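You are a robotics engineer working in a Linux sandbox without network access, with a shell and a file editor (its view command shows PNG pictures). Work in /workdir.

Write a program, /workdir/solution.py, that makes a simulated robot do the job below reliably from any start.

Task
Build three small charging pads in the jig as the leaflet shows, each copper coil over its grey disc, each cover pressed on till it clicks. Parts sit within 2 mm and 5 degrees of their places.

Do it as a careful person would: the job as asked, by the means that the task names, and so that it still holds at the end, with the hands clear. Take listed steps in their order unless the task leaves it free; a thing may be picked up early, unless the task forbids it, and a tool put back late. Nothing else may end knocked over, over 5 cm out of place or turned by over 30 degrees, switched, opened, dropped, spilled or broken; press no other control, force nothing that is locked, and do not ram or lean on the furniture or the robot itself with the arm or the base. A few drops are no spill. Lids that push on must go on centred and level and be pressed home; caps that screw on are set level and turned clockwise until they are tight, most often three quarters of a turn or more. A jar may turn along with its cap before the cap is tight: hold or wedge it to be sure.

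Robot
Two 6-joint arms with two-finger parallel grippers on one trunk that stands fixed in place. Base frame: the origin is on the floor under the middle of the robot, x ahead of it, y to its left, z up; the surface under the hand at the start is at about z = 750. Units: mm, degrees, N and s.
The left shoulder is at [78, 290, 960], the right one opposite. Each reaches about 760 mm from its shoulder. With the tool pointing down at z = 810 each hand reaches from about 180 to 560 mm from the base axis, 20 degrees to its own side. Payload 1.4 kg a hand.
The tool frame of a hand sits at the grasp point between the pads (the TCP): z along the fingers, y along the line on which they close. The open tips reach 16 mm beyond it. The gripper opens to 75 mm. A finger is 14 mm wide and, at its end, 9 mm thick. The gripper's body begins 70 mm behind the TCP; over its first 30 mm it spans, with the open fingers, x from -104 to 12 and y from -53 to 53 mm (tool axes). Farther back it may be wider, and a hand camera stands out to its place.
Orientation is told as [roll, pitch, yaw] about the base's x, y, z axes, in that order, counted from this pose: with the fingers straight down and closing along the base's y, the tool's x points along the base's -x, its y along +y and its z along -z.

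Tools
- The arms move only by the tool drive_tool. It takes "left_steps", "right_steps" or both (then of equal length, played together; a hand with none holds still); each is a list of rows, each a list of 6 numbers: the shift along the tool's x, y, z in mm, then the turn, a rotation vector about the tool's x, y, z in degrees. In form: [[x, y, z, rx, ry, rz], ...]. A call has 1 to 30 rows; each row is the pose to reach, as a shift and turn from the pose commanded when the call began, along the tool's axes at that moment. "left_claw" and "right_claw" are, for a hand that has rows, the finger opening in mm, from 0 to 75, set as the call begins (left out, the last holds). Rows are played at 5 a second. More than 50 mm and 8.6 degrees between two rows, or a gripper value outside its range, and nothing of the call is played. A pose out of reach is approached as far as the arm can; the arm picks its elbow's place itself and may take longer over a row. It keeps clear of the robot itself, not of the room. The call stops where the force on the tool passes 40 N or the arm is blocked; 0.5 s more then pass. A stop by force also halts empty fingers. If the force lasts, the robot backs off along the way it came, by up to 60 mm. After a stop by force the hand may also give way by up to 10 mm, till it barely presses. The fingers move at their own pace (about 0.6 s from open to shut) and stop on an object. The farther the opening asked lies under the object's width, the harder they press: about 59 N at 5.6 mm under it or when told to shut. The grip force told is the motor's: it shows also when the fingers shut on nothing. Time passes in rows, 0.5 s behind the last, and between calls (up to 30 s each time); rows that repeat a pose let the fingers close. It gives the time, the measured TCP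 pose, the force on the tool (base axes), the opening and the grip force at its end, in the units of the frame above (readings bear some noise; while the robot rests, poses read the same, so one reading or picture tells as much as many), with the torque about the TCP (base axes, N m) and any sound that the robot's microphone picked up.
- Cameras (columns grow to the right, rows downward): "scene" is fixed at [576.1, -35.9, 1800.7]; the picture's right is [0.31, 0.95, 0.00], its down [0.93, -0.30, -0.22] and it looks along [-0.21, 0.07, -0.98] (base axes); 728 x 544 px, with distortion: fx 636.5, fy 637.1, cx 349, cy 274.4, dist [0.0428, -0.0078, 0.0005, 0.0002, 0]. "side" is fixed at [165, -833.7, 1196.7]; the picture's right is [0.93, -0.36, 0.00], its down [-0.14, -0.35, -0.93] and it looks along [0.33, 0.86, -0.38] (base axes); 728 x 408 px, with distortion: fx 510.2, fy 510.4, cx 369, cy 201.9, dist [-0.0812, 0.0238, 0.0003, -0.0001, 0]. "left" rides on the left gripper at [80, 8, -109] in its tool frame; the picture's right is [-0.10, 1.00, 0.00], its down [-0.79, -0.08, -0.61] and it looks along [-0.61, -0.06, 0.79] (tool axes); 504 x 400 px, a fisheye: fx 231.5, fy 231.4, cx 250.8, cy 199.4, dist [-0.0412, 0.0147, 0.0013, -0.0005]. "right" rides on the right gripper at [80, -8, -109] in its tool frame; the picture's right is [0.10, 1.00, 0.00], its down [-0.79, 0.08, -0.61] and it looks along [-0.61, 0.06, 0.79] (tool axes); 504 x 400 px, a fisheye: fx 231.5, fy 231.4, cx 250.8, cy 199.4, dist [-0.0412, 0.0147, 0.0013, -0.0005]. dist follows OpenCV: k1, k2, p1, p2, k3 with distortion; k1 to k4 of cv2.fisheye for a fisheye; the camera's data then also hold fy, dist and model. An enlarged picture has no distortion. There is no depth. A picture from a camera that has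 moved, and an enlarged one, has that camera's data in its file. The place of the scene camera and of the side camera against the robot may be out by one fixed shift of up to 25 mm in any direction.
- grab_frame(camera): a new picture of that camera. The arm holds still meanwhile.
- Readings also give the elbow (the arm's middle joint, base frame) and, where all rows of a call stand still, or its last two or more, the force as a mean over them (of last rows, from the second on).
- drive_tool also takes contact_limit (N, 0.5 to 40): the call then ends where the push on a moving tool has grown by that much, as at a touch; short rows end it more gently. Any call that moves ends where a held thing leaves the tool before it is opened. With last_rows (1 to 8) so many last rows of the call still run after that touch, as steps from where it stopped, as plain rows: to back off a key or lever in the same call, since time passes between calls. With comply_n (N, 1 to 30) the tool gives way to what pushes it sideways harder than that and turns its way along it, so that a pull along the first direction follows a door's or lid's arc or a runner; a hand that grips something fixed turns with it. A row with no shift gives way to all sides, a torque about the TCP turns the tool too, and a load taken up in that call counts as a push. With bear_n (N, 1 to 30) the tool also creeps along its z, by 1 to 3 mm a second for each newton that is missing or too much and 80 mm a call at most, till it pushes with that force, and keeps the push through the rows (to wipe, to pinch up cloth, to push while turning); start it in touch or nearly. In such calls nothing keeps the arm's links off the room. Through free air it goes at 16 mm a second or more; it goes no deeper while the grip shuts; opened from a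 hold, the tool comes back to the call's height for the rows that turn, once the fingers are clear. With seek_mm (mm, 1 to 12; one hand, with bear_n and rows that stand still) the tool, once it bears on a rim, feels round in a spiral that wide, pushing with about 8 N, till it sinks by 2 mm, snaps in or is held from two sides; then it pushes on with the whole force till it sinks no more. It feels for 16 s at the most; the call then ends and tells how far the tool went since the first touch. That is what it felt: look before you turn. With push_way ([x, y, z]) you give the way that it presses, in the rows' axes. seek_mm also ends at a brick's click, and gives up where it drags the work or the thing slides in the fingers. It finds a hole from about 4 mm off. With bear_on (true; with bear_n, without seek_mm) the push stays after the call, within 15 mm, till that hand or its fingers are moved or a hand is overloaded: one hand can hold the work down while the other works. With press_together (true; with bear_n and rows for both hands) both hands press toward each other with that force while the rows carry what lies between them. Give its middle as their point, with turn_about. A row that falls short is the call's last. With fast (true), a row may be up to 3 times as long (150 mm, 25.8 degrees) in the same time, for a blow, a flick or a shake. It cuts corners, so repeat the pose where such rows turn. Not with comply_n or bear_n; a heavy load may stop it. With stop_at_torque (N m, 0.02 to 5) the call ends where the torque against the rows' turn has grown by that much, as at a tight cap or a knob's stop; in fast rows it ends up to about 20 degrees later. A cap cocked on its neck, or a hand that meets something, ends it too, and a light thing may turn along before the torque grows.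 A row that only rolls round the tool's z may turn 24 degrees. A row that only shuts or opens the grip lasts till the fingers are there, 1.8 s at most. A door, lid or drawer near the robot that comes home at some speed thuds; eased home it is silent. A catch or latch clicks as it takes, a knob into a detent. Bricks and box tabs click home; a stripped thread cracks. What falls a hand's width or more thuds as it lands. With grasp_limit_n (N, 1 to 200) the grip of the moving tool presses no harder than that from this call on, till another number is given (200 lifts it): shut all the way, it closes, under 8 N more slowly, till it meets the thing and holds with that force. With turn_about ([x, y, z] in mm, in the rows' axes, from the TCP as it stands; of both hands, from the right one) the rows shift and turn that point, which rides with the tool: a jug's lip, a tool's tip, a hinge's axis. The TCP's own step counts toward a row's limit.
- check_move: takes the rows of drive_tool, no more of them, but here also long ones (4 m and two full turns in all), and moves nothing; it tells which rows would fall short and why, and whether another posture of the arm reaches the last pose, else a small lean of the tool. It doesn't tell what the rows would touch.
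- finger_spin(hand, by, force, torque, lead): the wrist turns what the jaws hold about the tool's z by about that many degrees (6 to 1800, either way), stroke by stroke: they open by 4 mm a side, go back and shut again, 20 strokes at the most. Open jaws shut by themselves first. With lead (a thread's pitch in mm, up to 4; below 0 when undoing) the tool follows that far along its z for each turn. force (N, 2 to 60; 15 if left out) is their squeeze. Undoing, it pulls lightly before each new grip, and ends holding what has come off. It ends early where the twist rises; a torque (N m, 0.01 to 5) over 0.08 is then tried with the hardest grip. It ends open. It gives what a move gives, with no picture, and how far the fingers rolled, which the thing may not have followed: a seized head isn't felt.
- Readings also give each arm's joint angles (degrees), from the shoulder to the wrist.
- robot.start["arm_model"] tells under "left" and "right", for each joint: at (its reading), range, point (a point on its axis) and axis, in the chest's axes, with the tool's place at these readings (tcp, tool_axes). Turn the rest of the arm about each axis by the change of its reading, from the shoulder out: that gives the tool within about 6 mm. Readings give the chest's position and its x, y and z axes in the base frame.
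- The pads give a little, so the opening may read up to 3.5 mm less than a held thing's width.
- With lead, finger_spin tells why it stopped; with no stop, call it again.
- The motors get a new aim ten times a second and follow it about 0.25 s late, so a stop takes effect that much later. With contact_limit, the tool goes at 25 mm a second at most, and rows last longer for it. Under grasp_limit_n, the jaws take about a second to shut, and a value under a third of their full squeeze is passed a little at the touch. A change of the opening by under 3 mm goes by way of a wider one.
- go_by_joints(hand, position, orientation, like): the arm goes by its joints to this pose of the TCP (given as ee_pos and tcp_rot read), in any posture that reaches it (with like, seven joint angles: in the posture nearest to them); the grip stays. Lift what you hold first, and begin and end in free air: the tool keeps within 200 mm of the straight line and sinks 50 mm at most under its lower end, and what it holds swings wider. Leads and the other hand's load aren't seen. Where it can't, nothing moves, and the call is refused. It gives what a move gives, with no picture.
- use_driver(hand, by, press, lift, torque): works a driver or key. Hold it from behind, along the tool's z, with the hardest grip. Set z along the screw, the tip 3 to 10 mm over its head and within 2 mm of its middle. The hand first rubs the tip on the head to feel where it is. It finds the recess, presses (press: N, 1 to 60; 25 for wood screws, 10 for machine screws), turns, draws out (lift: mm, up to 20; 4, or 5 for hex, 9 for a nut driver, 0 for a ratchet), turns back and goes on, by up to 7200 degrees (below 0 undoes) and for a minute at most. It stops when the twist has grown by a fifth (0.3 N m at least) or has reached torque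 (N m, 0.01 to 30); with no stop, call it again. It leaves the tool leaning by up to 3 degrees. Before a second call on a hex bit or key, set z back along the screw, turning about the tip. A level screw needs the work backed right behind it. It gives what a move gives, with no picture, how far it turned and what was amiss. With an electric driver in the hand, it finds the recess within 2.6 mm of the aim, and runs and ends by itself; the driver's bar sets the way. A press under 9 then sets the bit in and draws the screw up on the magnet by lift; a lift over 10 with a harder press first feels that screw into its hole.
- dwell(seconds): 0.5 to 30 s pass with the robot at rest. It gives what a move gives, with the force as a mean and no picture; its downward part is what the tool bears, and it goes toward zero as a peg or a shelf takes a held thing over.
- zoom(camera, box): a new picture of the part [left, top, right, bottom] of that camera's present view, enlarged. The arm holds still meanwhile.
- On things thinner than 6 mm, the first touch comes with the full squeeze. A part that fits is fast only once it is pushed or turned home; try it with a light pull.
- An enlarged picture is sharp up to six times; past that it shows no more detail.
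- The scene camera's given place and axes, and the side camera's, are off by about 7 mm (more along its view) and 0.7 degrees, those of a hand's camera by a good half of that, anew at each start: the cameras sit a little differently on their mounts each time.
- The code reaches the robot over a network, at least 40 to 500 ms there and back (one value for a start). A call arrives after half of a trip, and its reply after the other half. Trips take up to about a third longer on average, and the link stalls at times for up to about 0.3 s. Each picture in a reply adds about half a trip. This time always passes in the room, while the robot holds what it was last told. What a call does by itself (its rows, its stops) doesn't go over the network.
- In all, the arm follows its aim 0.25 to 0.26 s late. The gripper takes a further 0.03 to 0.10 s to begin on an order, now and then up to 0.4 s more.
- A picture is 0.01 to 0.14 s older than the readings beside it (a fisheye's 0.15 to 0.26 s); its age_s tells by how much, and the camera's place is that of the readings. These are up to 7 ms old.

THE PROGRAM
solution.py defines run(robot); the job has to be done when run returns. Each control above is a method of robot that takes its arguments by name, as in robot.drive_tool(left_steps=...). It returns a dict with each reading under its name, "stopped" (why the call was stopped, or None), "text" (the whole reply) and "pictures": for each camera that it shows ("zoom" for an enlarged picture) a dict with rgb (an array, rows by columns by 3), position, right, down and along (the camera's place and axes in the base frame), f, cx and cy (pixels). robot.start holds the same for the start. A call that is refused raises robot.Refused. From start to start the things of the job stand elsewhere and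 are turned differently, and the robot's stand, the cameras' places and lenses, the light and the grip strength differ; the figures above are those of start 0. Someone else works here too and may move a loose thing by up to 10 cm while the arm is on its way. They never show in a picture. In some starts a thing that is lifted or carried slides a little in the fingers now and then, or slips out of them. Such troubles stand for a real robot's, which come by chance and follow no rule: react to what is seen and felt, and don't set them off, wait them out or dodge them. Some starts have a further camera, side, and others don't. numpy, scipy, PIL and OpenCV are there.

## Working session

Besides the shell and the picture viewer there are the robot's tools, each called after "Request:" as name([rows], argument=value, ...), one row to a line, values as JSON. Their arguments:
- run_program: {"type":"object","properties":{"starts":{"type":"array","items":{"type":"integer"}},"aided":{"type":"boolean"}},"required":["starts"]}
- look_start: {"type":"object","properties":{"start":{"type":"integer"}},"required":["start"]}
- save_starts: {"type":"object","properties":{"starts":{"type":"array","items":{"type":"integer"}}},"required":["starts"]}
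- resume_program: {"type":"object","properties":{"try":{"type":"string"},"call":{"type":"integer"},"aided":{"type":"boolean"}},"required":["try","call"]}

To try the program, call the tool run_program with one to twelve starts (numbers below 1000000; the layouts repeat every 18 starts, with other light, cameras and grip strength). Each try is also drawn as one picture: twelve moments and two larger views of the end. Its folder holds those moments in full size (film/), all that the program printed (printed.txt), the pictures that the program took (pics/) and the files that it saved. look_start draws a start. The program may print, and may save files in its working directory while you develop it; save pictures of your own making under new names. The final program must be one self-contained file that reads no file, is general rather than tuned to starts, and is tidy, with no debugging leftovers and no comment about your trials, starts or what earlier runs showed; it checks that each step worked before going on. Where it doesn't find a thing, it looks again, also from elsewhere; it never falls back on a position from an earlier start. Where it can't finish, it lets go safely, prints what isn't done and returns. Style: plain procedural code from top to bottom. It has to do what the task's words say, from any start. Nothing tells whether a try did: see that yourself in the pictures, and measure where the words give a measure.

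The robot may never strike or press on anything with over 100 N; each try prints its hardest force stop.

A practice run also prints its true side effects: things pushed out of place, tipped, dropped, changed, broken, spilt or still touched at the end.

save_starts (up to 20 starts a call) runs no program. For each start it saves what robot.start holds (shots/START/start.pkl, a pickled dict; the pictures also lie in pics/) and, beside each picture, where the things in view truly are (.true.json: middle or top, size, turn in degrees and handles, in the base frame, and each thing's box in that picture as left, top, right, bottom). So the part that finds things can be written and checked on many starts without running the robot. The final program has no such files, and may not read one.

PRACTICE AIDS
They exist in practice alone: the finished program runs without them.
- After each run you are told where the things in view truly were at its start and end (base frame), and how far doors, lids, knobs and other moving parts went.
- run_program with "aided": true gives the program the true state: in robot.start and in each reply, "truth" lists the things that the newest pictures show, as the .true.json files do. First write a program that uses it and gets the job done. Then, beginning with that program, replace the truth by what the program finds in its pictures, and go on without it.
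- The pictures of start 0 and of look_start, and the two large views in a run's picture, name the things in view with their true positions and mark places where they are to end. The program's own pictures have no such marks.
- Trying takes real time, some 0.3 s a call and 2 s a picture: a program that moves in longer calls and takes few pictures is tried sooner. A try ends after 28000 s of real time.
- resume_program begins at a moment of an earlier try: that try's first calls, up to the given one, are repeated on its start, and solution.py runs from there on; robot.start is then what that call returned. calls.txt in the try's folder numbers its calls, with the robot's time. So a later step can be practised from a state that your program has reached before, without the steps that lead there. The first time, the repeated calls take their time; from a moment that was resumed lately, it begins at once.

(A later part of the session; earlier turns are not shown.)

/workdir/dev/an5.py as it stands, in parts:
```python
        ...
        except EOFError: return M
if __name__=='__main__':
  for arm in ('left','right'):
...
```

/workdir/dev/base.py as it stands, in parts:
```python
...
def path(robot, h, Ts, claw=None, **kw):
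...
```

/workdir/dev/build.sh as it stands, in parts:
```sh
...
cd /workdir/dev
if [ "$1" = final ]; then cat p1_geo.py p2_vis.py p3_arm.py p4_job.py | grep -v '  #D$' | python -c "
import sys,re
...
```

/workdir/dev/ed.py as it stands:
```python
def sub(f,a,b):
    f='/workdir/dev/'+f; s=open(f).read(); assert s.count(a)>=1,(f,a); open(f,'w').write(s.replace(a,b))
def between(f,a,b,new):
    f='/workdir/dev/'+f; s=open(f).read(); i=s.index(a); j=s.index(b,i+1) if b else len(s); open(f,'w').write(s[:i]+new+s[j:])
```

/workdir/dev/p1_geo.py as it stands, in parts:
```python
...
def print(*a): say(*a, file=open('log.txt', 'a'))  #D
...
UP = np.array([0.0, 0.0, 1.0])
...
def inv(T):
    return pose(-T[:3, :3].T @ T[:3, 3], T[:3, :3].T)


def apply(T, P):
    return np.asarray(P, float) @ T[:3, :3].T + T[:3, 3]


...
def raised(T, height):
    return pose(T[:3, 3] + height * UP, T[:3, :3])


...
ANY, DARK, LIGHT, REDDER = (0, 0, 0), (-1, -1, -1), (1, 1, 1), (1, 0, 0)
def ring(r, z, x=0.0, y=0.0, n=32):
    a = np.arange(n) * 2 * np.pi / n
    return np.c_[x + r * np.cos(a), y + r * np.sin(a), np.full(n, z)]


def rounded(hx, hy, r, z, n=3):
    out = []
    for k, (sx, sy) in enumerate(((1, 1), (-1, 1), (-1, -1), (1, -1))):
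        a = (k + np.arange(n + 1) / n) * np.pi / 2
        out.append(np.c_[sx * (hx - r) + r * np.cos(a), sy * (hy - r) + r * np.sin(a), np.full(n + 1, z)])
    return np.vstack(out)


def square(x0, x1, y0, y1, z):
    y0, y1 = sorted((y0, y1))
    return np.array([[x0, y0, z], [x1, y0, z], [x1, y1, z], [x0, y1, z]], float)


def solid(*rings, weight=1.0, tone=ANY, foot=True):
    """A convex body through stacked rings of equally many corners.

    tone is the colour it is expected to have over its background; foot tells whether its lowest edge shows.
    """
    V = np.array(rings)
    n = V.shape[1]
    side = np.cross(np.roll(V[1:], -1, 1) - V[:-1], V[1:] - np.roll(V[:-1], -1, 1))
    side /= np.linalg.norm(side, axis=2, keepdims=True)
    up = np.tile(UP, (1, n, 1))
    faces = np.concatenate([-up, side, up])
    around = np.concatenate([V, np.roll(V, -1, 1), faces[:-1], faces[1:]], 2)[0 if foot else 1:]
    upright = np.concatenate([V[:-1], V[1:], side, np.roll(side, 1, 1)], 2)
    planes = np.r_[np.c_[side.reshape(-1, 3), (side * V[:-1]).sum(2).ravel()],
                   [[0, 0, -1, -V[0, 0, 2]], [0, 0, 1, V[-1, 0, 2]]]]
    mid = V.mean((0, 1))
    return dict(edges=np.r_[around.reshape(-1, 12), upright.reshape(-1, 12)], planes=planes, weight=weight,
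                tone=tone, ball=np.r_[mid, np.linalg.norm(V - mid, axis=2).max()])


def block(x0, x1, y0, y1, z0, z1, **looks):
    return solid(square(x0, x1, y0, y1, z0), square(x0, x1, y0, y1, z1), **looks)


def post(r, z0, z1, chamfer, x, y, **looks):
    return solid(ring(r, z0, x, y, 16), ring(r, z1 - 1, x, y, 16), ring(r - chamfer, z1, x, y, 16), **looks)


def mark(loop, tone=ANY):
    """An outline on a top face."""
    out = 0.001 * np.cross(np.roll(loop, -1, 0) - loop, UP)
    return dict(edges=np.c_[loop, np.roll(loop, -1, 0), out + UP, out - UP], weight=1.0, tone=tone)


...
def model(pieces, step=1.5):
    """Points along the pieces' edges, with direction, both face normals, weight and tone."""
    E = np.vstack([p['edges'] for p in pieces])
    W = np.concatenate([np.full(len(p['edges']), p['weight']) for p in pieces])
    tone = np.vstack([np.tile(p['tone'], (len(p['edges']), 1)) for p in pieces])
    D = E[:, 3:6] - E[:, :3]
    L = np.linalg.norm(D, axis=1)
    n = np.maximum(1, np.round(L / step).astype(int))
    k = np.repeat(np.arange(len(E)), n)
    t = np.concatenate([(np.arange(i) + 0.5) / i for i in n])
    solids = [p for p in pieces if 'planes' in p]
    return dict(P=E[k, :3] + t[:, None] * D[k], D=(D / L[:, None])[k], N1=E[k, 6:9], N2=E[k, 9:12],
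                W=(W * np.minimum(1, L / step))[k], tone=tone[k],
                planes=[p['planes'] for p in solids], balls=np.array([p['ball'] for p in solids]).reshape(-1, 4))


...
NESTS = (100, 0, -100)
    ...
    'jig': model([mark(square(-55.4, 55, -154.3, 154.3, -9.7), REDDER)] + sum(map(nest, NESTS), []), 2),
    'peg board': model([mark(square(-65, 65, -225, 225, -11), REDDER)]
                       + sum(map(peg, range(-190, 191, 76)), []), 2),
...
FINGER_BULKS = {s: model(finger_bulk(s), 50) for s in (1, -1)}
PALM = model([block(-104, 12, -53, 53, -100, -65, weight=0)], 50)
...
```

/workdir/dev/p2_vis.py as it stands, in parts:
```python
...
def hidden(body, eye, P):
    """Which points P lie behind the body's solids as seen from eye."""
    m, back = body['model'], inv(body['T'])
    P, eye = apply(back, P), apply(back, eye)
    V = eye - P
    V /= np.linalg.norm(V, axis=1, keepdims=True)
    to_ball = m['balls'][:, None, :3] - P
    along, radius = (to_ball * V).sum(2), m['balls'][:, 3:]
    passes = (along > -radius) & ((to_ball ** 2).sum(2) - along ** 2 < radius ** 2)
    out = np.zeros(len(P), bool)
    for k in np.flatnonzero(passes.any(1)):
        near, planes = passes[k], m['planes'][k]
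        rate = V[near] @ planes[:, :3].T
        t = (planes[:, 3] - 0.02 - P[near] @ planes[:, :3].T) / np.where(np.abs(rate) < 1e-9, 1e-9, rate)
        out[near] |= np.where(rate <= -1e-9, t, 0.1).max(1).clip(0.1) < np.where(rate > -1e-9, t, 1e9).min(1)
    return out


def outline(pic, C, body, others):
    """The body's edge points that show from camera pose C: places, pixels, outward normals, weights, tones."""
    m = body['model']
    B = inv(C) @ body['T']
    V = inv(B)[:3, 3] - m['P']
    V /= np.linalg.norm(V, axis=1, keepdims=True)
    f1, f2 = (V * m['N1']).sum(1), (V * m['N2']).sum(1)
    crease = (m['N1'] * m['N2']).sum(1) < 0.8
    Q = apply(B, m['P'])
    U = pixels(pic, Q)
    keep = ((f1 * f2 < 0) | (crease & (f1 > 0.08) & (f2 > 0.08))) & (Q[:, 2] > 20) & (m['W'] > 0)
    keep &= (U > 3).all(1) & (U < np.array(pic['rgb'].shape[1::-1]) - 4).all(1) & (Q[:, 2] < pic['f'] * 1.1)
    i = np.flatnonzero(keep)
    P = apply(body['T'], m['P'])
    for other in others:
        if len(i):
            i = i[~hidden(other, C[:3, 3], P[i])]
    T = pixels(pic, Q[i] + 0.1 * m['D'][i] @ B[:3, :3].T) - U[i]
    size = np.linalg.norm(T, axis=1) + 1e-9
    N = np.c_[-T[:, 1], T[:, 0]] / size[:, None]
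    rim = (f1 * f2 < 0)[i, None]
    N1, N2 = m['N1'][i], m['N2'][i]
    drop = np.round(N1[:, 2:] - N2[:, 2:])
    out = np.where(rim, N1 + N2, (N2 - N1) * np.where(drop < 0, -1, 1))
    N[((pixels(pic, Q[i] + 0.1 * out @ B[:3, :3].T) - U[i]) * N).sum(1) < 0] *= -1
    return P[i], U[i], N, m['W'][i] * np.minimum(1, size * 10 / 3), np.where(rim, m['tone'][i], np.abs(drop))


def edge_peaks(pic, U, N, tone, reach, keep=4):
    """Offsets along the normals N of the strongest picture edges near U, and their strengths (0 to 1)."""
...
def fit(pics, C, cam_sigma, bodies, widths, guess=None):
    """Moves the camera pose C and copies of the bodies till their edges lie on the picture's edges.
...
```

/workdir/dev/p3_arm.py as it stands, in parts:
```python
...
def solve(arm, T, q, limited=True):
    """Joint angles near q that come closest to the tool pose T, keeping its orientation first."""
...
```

View /workdir/b.png

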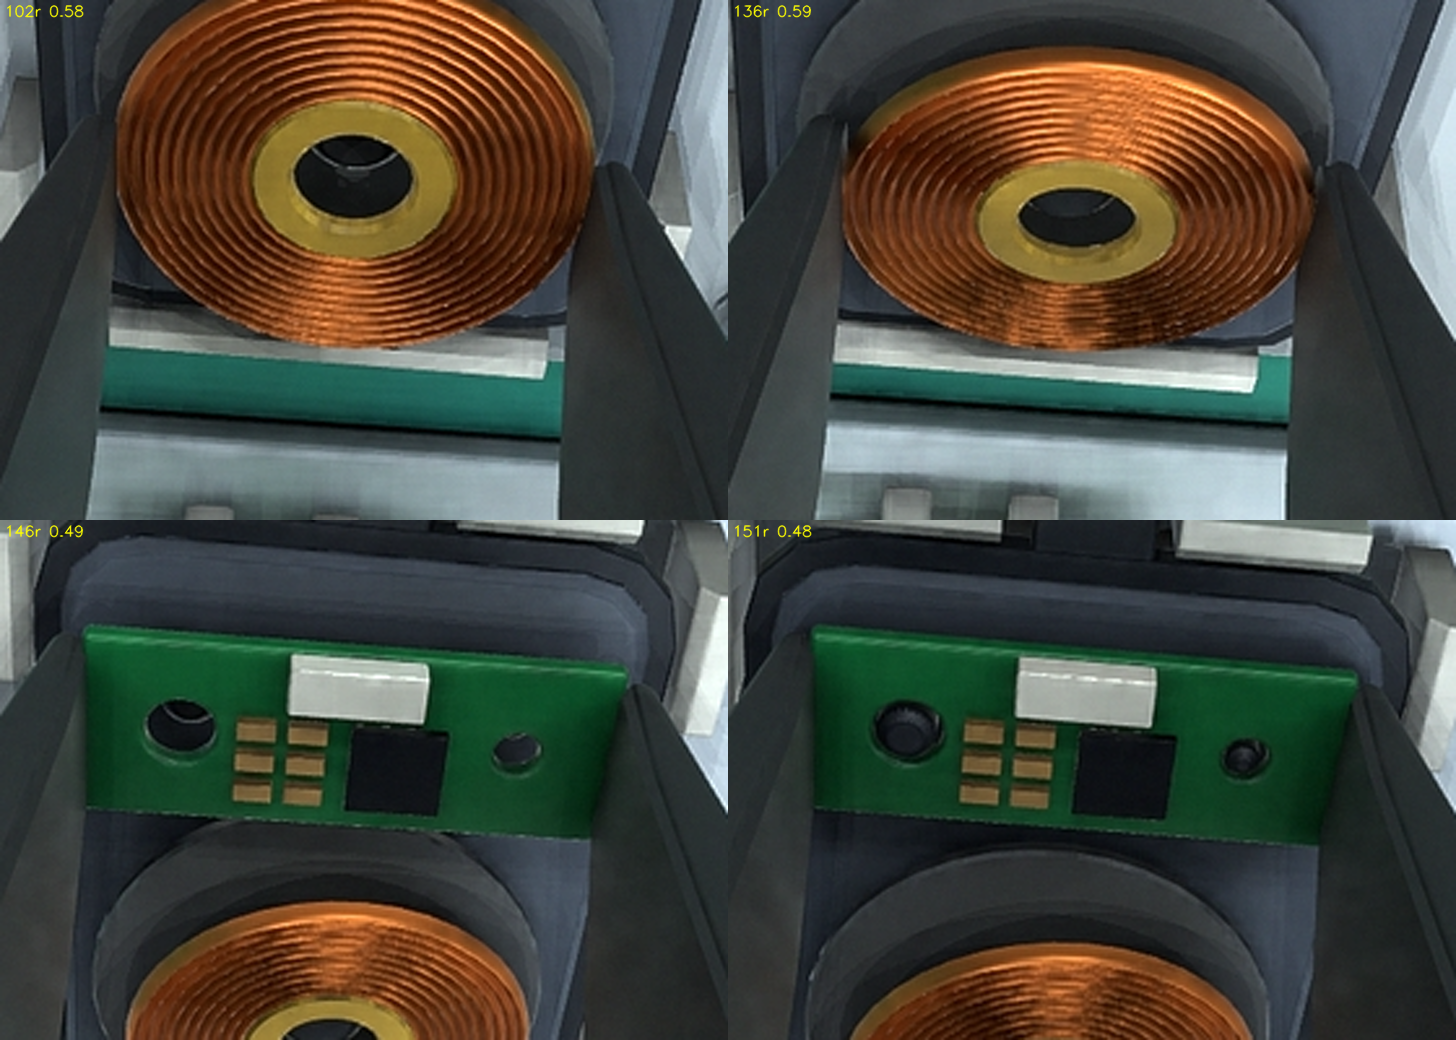

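View /workdir/a.png

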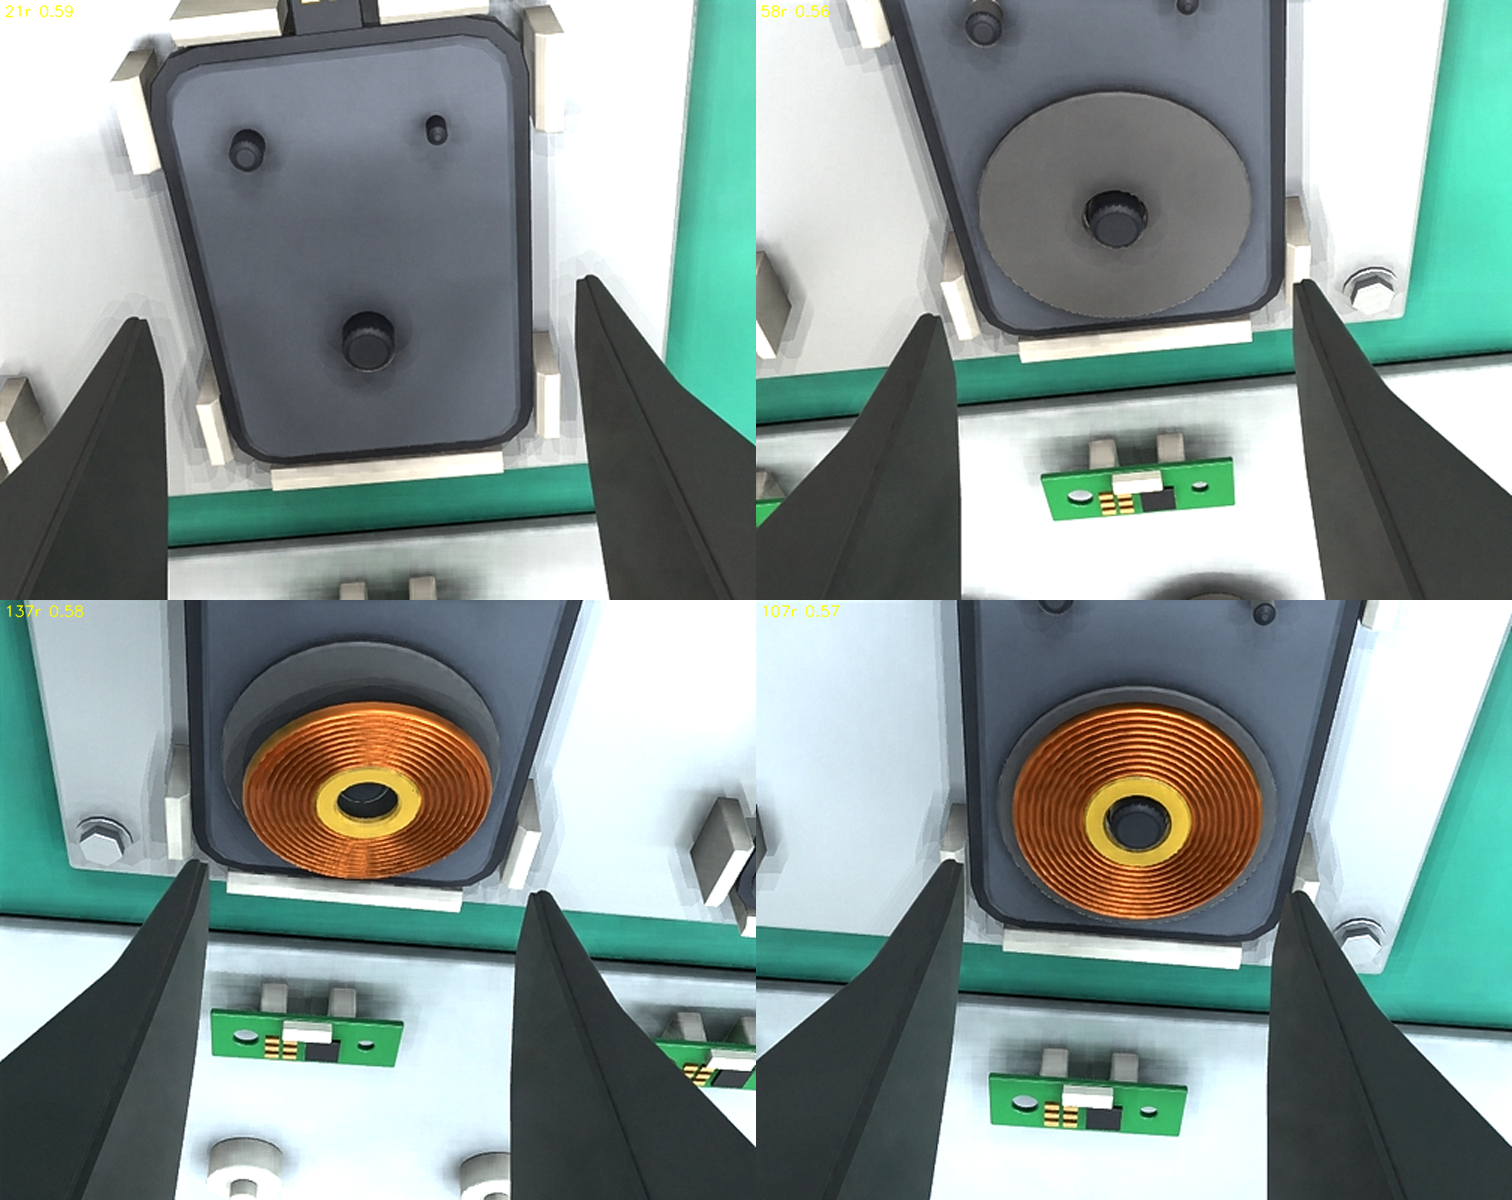

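```bash
cd /workdir/dev; python - <<'E'
from ed import *
sub('p1_geo.py', '''def solid(*rings, weight=1.0, tone=ANY, foot=True):
    """A convex body through stacked rings of equally many corners.

    tone is the colour it is expected to have over its background; foot tells whether its lowest edge shows.
    """''', '''def solid(*rings, weight=1.0, tone=ANY, foot=True, holes=()):
    """A convex body through stacked rings of equally many corners, with upright holes (x, y, radius).

    tone is the colour it is expected to have over its background; foot tells whether its lowest edge shows.
    """''')
sub('p1_geo.py', '''    return dict(edges=np.r_[around.reshape(-1, 12), upright.reshape(-1, 12)], planes=planes, weight=weight,
                tone=tone, ball=np.r_[mid, np.linalg.norm(V - mid, axis=2).max()])
''', '''    return dict(edges=np.r_[around.reshape(-1, 12), upright.reshape(-1, 12)], planes=planes, weight=weight,
                tone=tone, ball=np.r_[mid, np.linalg.norm(V - mid, axis=2).max()], holes=holes)


def bore(x, y, r, z):
    """The two rims of a hole through a plate of thickness z."""
    edges = []
    for height, face in ((0, -UP), (z, UP)):
        loop = ring(r, height, x, y, 20)
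        inward = np.cross(UP, np.roll(loop, -1, 0) - loop)
        edges.append(np.c_[loop, np.roll(loop, -1, 0), inward / np.linalg.norm(inward[0]), np.tile(face, (20, 1))])
    return dict(edges=np.vstack(edges), weight=1.0, tone=ANY)


def plate(*rings, holes, **looks):
    return [solid(*rings, holes=holes, **looks)] + [bore(*hole, rings[-1][0, 2]) for hole in holes]
''')
sub('p1_geo.py', '''planes=[p['planes'] for p in solids], balls=''', '''solids=solids, balls=''')
sub('p2_vis.py', '''        near, planes = passes[k], m['planes'][k]
''','''        near, planes = passes[k], m['solids'][k]['planes']
''')
sub('p2_vis.py', '''        out[near] |= np.where(rate <= -1e-9, t, 0.1).max(1).clip(0.1) < np.where(rate > -1e-9, t, 1e9).min(1)
''','''        ends = np.array([np.where(rate <= -1e-9, t, 0.1).max(1).clip(0.1), np.where(rate > -1e-9, t, 1e9).min(1)])
        blocked = ends[0] < ends[1]
        for x, y, r in m['solids'][k]['holes']:
            blocked &= np.linalg.norm(P[near, :2] + ends[..., None] * V[near, :2] - (x, y), axis=2).max(0) > r
        out[near] |= blocked
''')
E
cat > cal.py <<'E'
import sys,glob,pickle,json,os
import numpy as np,cv2
src=open('/workdir/dev/p1_geo.py').read()+open('/workdir/dev/p2_vis.py').read()
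src='\n'.join(l for l in src.split('\n') if not l.endswith('  #D'))
src=src.replace("return P[i], U[i], N, m['W']","global LAST; LAST=i\n    return P[i], U[i], N, m['W']")
exec(src)
np.set_printoptions(precision=2,suppress=True,linewidth=200)
P0=dict(jx0=-55.4,jx1=55,jy=154.3,jz=-9.7,px=35.7,py=20.8,wy0=28.5,wy1=32.4,wxa=22,wxb=36,wh=4.7,wc=2.2,wcw=1.5,wx0=39.5,wx1=43.4,wya=7,wyb=22,wyc=22,
 bx=65,by=225,bz=-11,gr=4,gh=6,gx=29.5,sr=11,rx=140,ry=52.5,rz=-11,
 sx=39,sy=28,srad=9,st=2.3,fx=36.65,fy=25.6,fr=6.8,fz=2.8,tx=-51,ty=4.9,tz=2.4,por=4.4,poh=9.75,pox=10.5,poc=1,floor=3.9,p1r=1.4,p2r=2.4,pih=9.15,pix=-24.55,piy=14,pic=0.9,cx0=-50,cx1=-42.5,cy0=0.7,cy1=3.5,cz=2.5,
 dr=22.5,dt=1.9,dc=0.4,dh=5.3,kr=20,kt=1.8,kc=0.5,kh=5.2,ky=8.6,
 hx=8.45,hy=22,ht=1.5,h1=2.13,h2=3.1,hhy=14,nx0=-8.3,nx1=-4.15,ny=5.5,nz=4.45,ix0=-2,ix1=6,iy0=0,iy1=8,iz=2.7,
 vx=39,vy=28,vr=9,vh=10,vc=0.5,vch=1,mx=34.05,my=23,mr=4.9,
 z_jig=0,z_shell0=0,z_shell1=0,z_disc0=0,z_disc1=0,z_coil0=0,z_coil1=0,z_board0=0,z_board1=0,z_cover0=0,z_cover1=0)
class D(dict): __getattr__=dict.__getitem__
def models(p):
    p=D(p)
    def wall(x0,x1,y0,y1,dx0=0,dx1=0,dy0=0,dy1=0):
        return solid(square(x0,x1,y0,y1,p.jz),square(x0,x1,y0,y1,p.wc),square(x0+dx0,x1+dx1,y0+dy0,y1+dy1,p.wh))
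    def nest(y):
        o=[block(-p.px,p.px,y-p.py,y+p.py,p.jz,0),wall(p.wx0,p.wx1,y-p.wyc,y+p.wyc,dx0=p.wcw)]
        for s in (1,-1):
            o.append(wall(-p.wx1,-p.wx0,y+p.wya*s,y+p.wyb*s,dx1=-p.wcw))
            o+=[wall(a,b,y+p.wy0*s,y+p.wy1*s,dy0=p.wcw*s) for a,b in ((-p.wxb,-p.wxa),(p.wxa,p.wxb))]
        return o
    def peg(y): return [post(p.gr,0,p.gh,1,p.gx,y,foot=False),solid(ring(p.sr,p.bz,p.gx,y,16),ring(p.sr,0,p.gx,y,16),weight=0.4)]
    return {'jig':model([mark(square(p.jx0,p.jx1,-p.jy,p.jy,p.jz),REDDER)]+sum(map(nest,NESTS),[]),2.013),
    'peg board':model([mark(square(-p.bx,p.bx,-p.by,p.by,p.bz),REDDER)]+sum(map(peg,range(-190,191,76)),[]),2.013),
    'rack':model([mark(square(-p.rx,p.rx,-p.ry,p.ry,p.rz),REDDER)],2.013),
    'shell':model([solid(rounded(p.sx,p.sy,p.srad,0),rounded(p.sx,p.sy,p.srad,p.st),tone=DARK),mark(rounded(p.fx,p.fy,p.fr,p.fz),LIGHT),block(p.tx,-p.sx,-p.ty,p.ty,0,p.tz,tone=DARK),
        mark(square(p.cx0,p.cx1,p.cy0,p.cy1,p.cz),LIGHT),mark(square(p.cx0,p.cx1,-p.cy1,-p.cy0,p.cz),LIGHT),
        post(p.por,p.floor,p.poh,p.poc,p.pox,0,tone=DARK),post(p.p1r,p.floor,p.pih,p.pic,p.pix,p.piy,tone=DARK),post(p.p2r,p.floor,p.pih,p.pic,p.pix,-p.piy,tone=DARK)],1.513),
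    'disc':model(plate(ring(p.dr,0,n=48),ring(p.dr,p.dt,n=48),holes=[(0,0,p.dh)]),1.513),
    'coil':model(plate(ring(p.kr-p.kc,0,n=48),ring(p.kr,p.kt/2,n=48),ring(p.kr-p.kc,p.kt,n=48),holes=[(0,0,p.kh)],tone=(0,-1,-1) if 0 else ANY)+[mark(ring(p.ky,p.kt+.03,n=24),LIGHT)],1.513),
    'board':model(plate(square(-p.hx,p.hx,-p.hy,p.hy,0),square(-p.hx,p.hx,-p.hy,p.hy,p.ht),holes=[(0,p.hhy,p.h1),(0,-p.hhy,p.h2)])+[block(p.nx0,p.nx1,-p.ny,p.ny,p.ht+.03,p.nz,tone=REDDER),block(p.ix0,p.ix1,p.iy0,p.iy1,p.ht+.03,p.iz,tone=DARK)],1.013),
    'cover':model([solid(rounded(p.vx,p.vy,p.vr,0),rounded(p.vx,p.vy,p.vr,p.vh-p.vch),rounded(p.vx-p.vc,p.vy-p.vc,p.vr-p.vc,p.vh)),mark(rounded(p.mx,p.my,p.mr,p.vh+.05),DARK)],1.513)}
def load(f,M,p):
    L=pickle.load(open(f,'rb'))
    if L['text']=='mount' or len(L['views'])<2: return None
    pics=[dict(v['pic'],rgb=cv2.imdecode(v['jpg'],1)) for v in L['views']]
    rest=[FINGER_BULKS[1],FINGER_BULKS[-1],PALM]; B=[]
    jig=[b for b in L['bodies'] if b['model']=='jig']
    for b in L['bodies']:
        k=b['model']; b=dict(b,kind=k,model=M[k] if k else rest.pop(0),zs=[]); s=np.array(b['sigma'],float)
        if k and b.get('held'): s=np.array([3,3,3,5,5,5.])
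        elif k:
            s=np.where(s>0,np.maximum(s,[.7,.7,.7,1,1,.5]),0)
            on=bool(jig) and abs(apply(inv(jig[0]['T']),b['T'][:3,3])[0])<50 and abs(apply(inv(jig[0]['T']),b['T'][:3,3])[1])<130
            if s[2]==0:
                b['zs']=['z_jig']*on+(['z_%s%d'%(k,on)] if k in('shell','disc','coil','board','cover') else [])
                b['T']=raised(b['T'],sum(p[z] for z in b['zs']))
        b['sigma']=s; B.append(b)
    return pics,L['C'],B
def normal(args):
    f,p=args; M,dM=cache(p); names=list(p)
    r=load(f,M,p)
    if r is None: return None
    pics,C,B=r
    cs=np.array([10,10,10,3,3,3.])
    C,B=fit(pics,C,cs,B,(3,2,1.5,1))
    sigma=np.concatenate([cs]+[b['sigma'] for b in B]); free=np.flatnonzero(sigma>0); Js=[];Rs=[];Ws=[]
    for k,b in enumerate(B):
        if not b['kind'] or b['match']<0.25: continue
        for vi,view in enumerate(pics):
            P,U,N,weight,tone=outline(view,C,b,B); i=LAST
            if not len(P): continue
            Q=apply(inv(C),P); G=np.c_[N,-(N*Q[:,:2]).sum(1)/Q[:,2]]*(view['f']/Q[:,2:])@C[:3,:3].T
            J=np.zeros((len(P),len(sigma))); J[:,6+6*k:12+6*k]=np.c_[G,np.radians(np.cross(P-b['T'][:3,3],G))]
            if not b.get('held'): J[:,:6]=-np.c_[G,np.radians(np.cross(P-C[:3,3],G))]
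            Jp=np.einsum('na,pna->np',G@b['T'][:3,:3],dM[b['kind']][:,i])
            for z in b['zs']: Jp[:,names.index(z)]=G[:,2]
            at,power=edge_peaks(view,U,N,tone,5); w=WID*(1.3 if vi else 0.8)
            pull=power*np.exp(-.5*(at/w)**2); Ws.append(weight*pull.sum(1)/(pull.sum(1)+.3)*(1 if vi else .5)); Rs.append((pull*at).sum(1)/(pull.sum(1)+1e-9)); Js.append(np.c_[J[:,free],Jp])
    J=np.vstack(Js);R=np.concatenate(Rs);W=np.concatenate(Ws); n=len(free)
    H=(J.T*W)@J; g=J.T@(W*R); A=np.linalg.inv(H[:n,:n]+np.diag(sigma[free]**-2.))
    return H[n:,n:]-H[n:,:n]@A@H[:n,n:], g[n:]-H[n:,:n]@A@g[:n], [(b['kind']+'h'*bool(b.get('held')),b['match'],b['seen']) for b in B if b['kind']]
_c={}
def cache(p):
    key=tuple(p.values())
    if key not in _c:
        M=models(p); d={k:[] for k in M}
        for n in p:
            M2=models(dict(p,**{n:p[n]+1e-6})) if not n.startswith('z_') else M
            for k in M: d[k].append((M2[k]['P']-M[k]['P'])/1e-6 if M2[k]['P'].shape==M[k]['P'].shape else 0*M[k]['P'])
        _c.clear(); _c[key]=M,{k:np.array(v) for k,v in d.items()}
    return _c[key]
WID=1.0
if __name__=='__main__':
    from multiprocessing import Pool
    cv2.setNumThreads(1)
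    p=dict(P0); p.update(json.load(open('cal.json')) if os.path.exists('cal.json') else {})
    F=sorted(sum((glob.glob(f'/workdir/runs/{r}*/look*.pkl') for r in sys.argv[3:]),[])); step=int(sys.argv[2])
    with Pool(2) as pool:
        for it in range(int(sys.argv[1])):
            out=[o for o in pool.map(normal,[(f,p) for f in F[it%step::step]],chunksize=10) if o]
            H=sum(o[0] for o in out); g=sum(o[1] for o in out); x=np.array([p[n]-P0[n] for n in p]); lam=100
            d=np.linalg.solve(H+lam*np.eye(len(p)),g-lam*x)
            for n,v in zip(list(p),d): p[n]+=1.2*v
            m={}
            for o in out:
                for k,a,s in o[2]: m.setdefault(k,[]).append((a*s,s))
            print(it,'step %.3f'%np.abs(d).max(),' '.join('%s %.3f'%(k,np.sum(v,0)[0]/np.sum(v,0)[1]) for k,v in sorted(m.items())),flush=True)
            json.dump(p,open('cal.json','w'))
    print(' '.join('%s %.2f(%+.2f)'%(n,p[n],p[n]-P0[n]) for n in p))
E
export OMP_NUM_THREADS=1 OPENBLAS_NUM_THREADS=1; time python cal.py 6 3 018
```

```text
multiprocessing.pool.RemoteTraceback: 
"""
Traceback (most recent call last):
  File "/workdir/dev/cal.py", line 56, in normal
    r=load(f,M,p)
  File "/workdir/dev/cal.py", line 50, in load
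    b['zs']=['z_jig']*on+(['z_%s%d'%(k,on)] if k in('shell','disc','coil','board','cover') else [])
            ~~~~~~~~~^~~
TypeError: can't multiply sequence by non-int of type 'numpy.bool'
"""

The above exception was the direct cause of the following exception:

Traceback (most recent call last):
  File "/workdir/dev/cal.py", line 95, in <module>
    out=[o for o in pool.map(normal,[(f,p) for f in F[it%step::step]],chunksize=10) if o]
                    ~~~~~~~~^^^^^^^^^^^^^^^^^^^^^^^^^^^^^^^^^^^^^^^^^^^^^^^^^^^^^^^
TypeError: can't multiply sequence by non-int of type 'numpy.bool'

real	0m3.609s
user	0m6.297s
sys	0m0.349s
```

```bash
cd /workdir/dev; sed -i "s/\['z_jig'\]\*on+/['z_jig']*int(on)+/" cal.py; export OMP_NUM_THREADS=1 OPENBLAS_NUM_THREADS=1; time python cal.py 9 3 018
```

```text
0 step 0.415 board 0.601 boardh 0.552 coil 0.490 coilh 0.552 cover 0.667 coverh 0.665 disc 0.427 disch 0.430 jig 0.588 peg board 0.724 rack 0.763 shell 0.537 shellh 0.537
1 step 0.478 board 0.611 boardh 0.577 coil 0.489 coilh 0.540 cover 0.665 coverh 0.714 disc 0.438 disch 0.456 jig 0.609 peg board 0.731 rack 0.758 shell 0.537 shellh 0.543
2 step 0.436 board 0.609 boardh 0.571 coil 0.497 coilh 0.549 cover 0.685 coverh 0.717 disc 0.426 disch 0.461 jig 0.614 peg board 0.730 rack 0.767 shell 0.535 shellh 0.544
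3 step 0.428 board 0.605 boardh 0.567 coil 0.494 coilh 0.557 cover 0.703 coverh 0.717 disc 0.421 disch 0.479 jig 0.623 peg board 0.727 rack 0.764 shell 0.538 shellh 0.552
4 step 0.448 board 0.610 boardh 0.578 coil 0.490 coilh 0.542 cover 0.671 coverh 0.718 disc 0.430 disch 0.473 jig 0.623 peg board 0.733 rack 0.757 shell 0.531 shellh 0.535
5 step 0.452 board 0.609 boardh 0.572 coil 0.498 coilh 0.549 cover 0.693 coverh 0.718 disc 0.422 disch 0.472 jig 0.624 peg board 0.730 rack 0.765 shell 0.540 shellh 0.557
6 step 0.459 board 0.605 boardh 0.567 coil 0.494 coilh 0.556 cover 0.699 coverh 0.711 disc 0.418 disch 0.487 jig 0.626 peg board 0.727 rack 0.764 shell 0.537 shellh 0.542
7 step 0.460 board 0.610 boardh 0.578 coil 0.490 coilh 0.542 cover 0.674 coverh 0.718 disc 0.429 disch 0.477 jig 0.623 peg board 0.733 rack 0.757 shell 0.535 shellh 0.544
8 step 0.459 board 0.609 boardh 0.571 coil 0.498 coilh 0.549 cover 0.682 coverh 0.714 disc 0.421 disch 0.476 jig 0.624 peg board 0.730 rack 0.765 shell 0.537 shellh 0.548
jx0 -55.53(-0.13) jx1 55.04(+0.04) jy 154.35(+0.05) jz -9.90(-0.20) px 35.61(-0.09) py 20.70(-0.10) wy0 28.47(-0.03) wy1 32.37(-0.03) wxa 21.96(-0.04) wxb 35.97(-0.03) wh 4.69(-0.01) wc 3.08(+0.88) wcw 1.35(-0.15) wx0 39.35(-0.15) wx1 43.39(-0.01) wya 7.01(+0.01) wyb 21.95(-0.05) wyc 21.96(-0.04) bx 64.76(-0.24) by 224.84(-0.16) bz -10.42(+0.58) gr 4.06(+0.06) gh 6.11(+0.11) gx 30.11(+0.61) sr 10.95(-0.05) rx 140.02(+0.02) ry 52.59(+0.09) rz -10.89(+0.11) sx 38.89(-0.11) sy 28.04(+0.04) srad 8.99(-0.01) st 2.54(+0.24) fx 36.52(-0.13) fy 25.56(-0.04) fr 6.74(-0.06) fz 2.98(+0.18) tx -50.85(+0.15) ty 4.96(+0.06) tz 2.61(+0.21) por 4.34(-0.06) poh 9.87(+0.12) pox 10.44(-0.06) poc 0.93(-0.07) floor 3.85(-0.05) p1r 1.41(+0.01) p2r 2.38(-0.02) pih 9.36(+0.21) pix -24.55(-0.00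) piy 14.02(+0.02) pic 1.02(+0.12) cx0 -50.46(-0.46) cx1 -42.88(-0.38) cy0 0.74(+0.04) cy1 3.10(-0.40) cz 2.30(-0.20) dr 22.42(-0.08) dt 1.29(-0.61) dc 0.40(+0.00) dh 5.13(-0.17) kr 20.03(+0.03) kt 1.73(-0.07) kc 0.41(-0.09) kh 5.11(-0.09) ky 8.62(+0.02) hx 8.34(-0.11) hy 21.96(-0.04) ht 1.41(-0.09) h1 1.99(-0.14) h2 3.01(-0.09) hhy 14.08(+0.08) nx0 -8.10(+0.20) nx1 -3.91(+0.24) ny 5.49(-0.01) nz 4.30(-0.15) ix0 -2.00(-0.00) ix1 5.95(-0.05) iy0 0.07(+0.07) iy1 7.97(-0.03) iz 2.82(+0.12) vx 39.09(+0.09) vy 27.91(-0.09) vr 8.81(-0.19) vh 9.78(-0.22) vc 0.25(-0.25) vch 1.37(+0.37) mx 34.04(-0.01) my 23.03(+0.03) mr 4.84(-0.06) z_jig 0.15(+0.15) z_shell0 -0.03(-0.03) z_shell1 0.09(+0.09) z_disc0 0.37(+0.37) z_disc1 -0.11(-0.11) z_coil0 0.10(+0.10) z_coil1 0.04(+0.04) z_board0 0.11(+0.11) z_board1 0.08(+0.08) z_cover0 -0.05(-0.05) z_cover1 0.09(+0.09)
real	9m21.610s
user	17m50.588s
sys	0m18.773s
```

```bash
cd /workdir/dev; python - <<'E'
import json
s=open('cal.py').read()
s=s.replace("'disc':model(plate(ring(p.dr,0,n=48),ring(p.dr,p.dt,n=48),holes","'disc':model(plate(ring(p.dr-1.4*p.dc,0,n=48),ring(p.dr,p.dc,n=48),ring(p.dr,p.dt-p.dc,n=48),ring(p.dr-1.4*p.dc,p.dt,n=48),holes")
s=s.replace("dr=22.5,dt=1.9,dc=0.4,dh=5.3","dr=22.5,dt=2.0,dc=0.3,dh=5.15").replace("'step %.3f'%np.abs(d).max()","'step %.3f %s'%(np.abs(d).max(),list(p)[np.abs(d).argmax()])")
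open('cal.py','w').write(s)
p=json.load(open('cal.json')); p.update(dr=22.5,dt=2,dc=.3,z_disc0=0,z_disc1=0); json.dump(p,open('cal.json','w'))
E
export OMP_NUM_THREADS=1 OPENBLAS_NUM_THREADS=1; time python cal.py 6 3 018
```

```text
0 step 0.459 cx0 board 0.605 boardh 0.567 coil 0.494 coilh 0.556 cover 0.703 coverh 0.714 disc 0.423 disch 0.479 jig 0.626 peg board 0.728 rack 0.764 shell 0.541 shellh 0.552
1 step 0.471 cx0 board 0.610 boardh 0.578 coil 0.490 coilh 0.542 cover 0.671 coverh 0.718 disc 0.432 disch 0.482 jig 0.623 peg board 0.733 rack 0.757 shell 0.533 shellh 0.535
2 step 0.473 cx0 board 0.609 boardh 0.571 coil 0.498 coilh 0.548 cover 0.693 coverh 0.718 disc 0.423 disch 0.482 jig 0.624 peg board 0.730 rack 0.765 shell 0.540 shellh 0.557
3 step 0.464 cx0 board 0.605 boardh 0.567 coil 0.494 coilh 0.556 cover 0.699 coverh 0.711 disc 0.419 disch 0.495 jig 0.626 peg board 0.727 rack 0.764 shell 0.538 shellh 0.542
4 step 0.462 cx0 board 0.610 boardh 0.578 coil 0.490 coilh 0.542 cover 0.674 coverh 0.718 disc 0.432 disch 0.486 jig 0.623 peg board 0.733 rack 0.757 shell 0.535 shellh 0.544
5 step 0.459 cx0 board 0.608 boardh 0.571 coil 0.498 coilh 0.549 cover 0.682 coverh 0.714 disc 0.422 disch 0.486 jig 0.624 peg board 0.730 rack 0.766 shell 0.537 shellh 0.547
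jx0 -55.53(-0.13) jx1 55.04(+0.04) jy 154.34(+0.04) jz -9.88(-0.18) px 35.62(-0.08) py 20.70(-0.10) wy0 28.47(-0.03) wy1 32.37(-0.03) wxa 21.96(-0.04) wxb 35.97(-0.03) wh 4.70(-0.00) wc 3.09(+0.89) wcw 1.35(-0.15) wx0 39.35(-0.15) wx1 43.39(-0.01) wya 7.01(+0.01) wyb 21.95(-0.05) wyc 21.96(-0.04) bx 64.77(-0.23) by 224.84(-0.16) bz -10.41(+0.59) gr 4.06(+0.06) gh 6.12(+0.12) gx 30.11(+0.61) sr 10.95(-0.05) rx 140.02(+0.02) ry 52.60(+0.10) rz -10.89(+0.11) sx 38.89(-0.11) sy 28.04(+0.04) srad 8.98(-0.02) st 2.54(+0.24) fx 36.53(-0.12) fy 25.56(-0.04) fr 6.74(-0.06) fz 2.98(+0.18) tx -50.85(+0.15) ty 4.96(+0.06) tz 2.61(+0.21) por 4.34(-0.06) poh 9.88(+0.13) pox 10.44(-0.06) poc 0.93(-0.07) floor 3.85(-0.05) p1r 1.41(+0.01) p2r 2.38(-0.02) pih 9.37(+0.22) pix -24.56(-0.01) piy 14.02(+0.02) pic 1.02(+0.12) cx0 -50.46(-0.46) cx1 -42.88(-0.38) cy0 0.74(+0.04) cy1 3.10(-0.40) cz 2.30(-0.20) dr 22.38(-0.12) dt 2.01(+0.01) dc 0.46(+0.16) dh 5.39(+0.24) kr 20.03(+0.03) kt 1.73(-0.07) kc 0.41(-0.09) kh 5.11(-0.09) ky 8.62(+0.02) hx 8.34(-0.11) hy 21.96(-0.04) ht 1.41(-0.09) h1 2.00(-0.13) h2 3.01(-0.09) hhy 14.08(+0.08) nx0 -8.10(+0.20) nx1 -3.91(+0.24) ny 5.49(-0.01) nz 4.30(-0.15) ix0 -2.00(-0.00) ix1 5.95(-0.05) iy0 0.07(+0.07) iy1 7.97(-0.03) iz 2.82(+0.12) vx 39.09(+0.09) vy 27.91(-0.09) vr 8.81(-0.19) vh 9.78(-0.22) vc 0.25(-0.25) vch 1.37(+0.37) mx 34.04(-0.01) my 23.03(+0.03) mr 4.84(-0.06) z_jig 0.15(+0.15) z_shell0 -0.03(-0.03) z_shell1 0.10(+0.10) z_disc0 0.32(+0.32) z_disc1 -0.15(-0.15) z_coil0 0.10(+0.10) z_coil1 0.05(+0.05) z_board0 0.11(+0.11) z_board1 0.08(+0.08) z_cover0 -0.05(-0.05) z_cover1 0.10(+0.10)
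real	6m36.668s
user	12m32.796s
sys	0m12.918s
```

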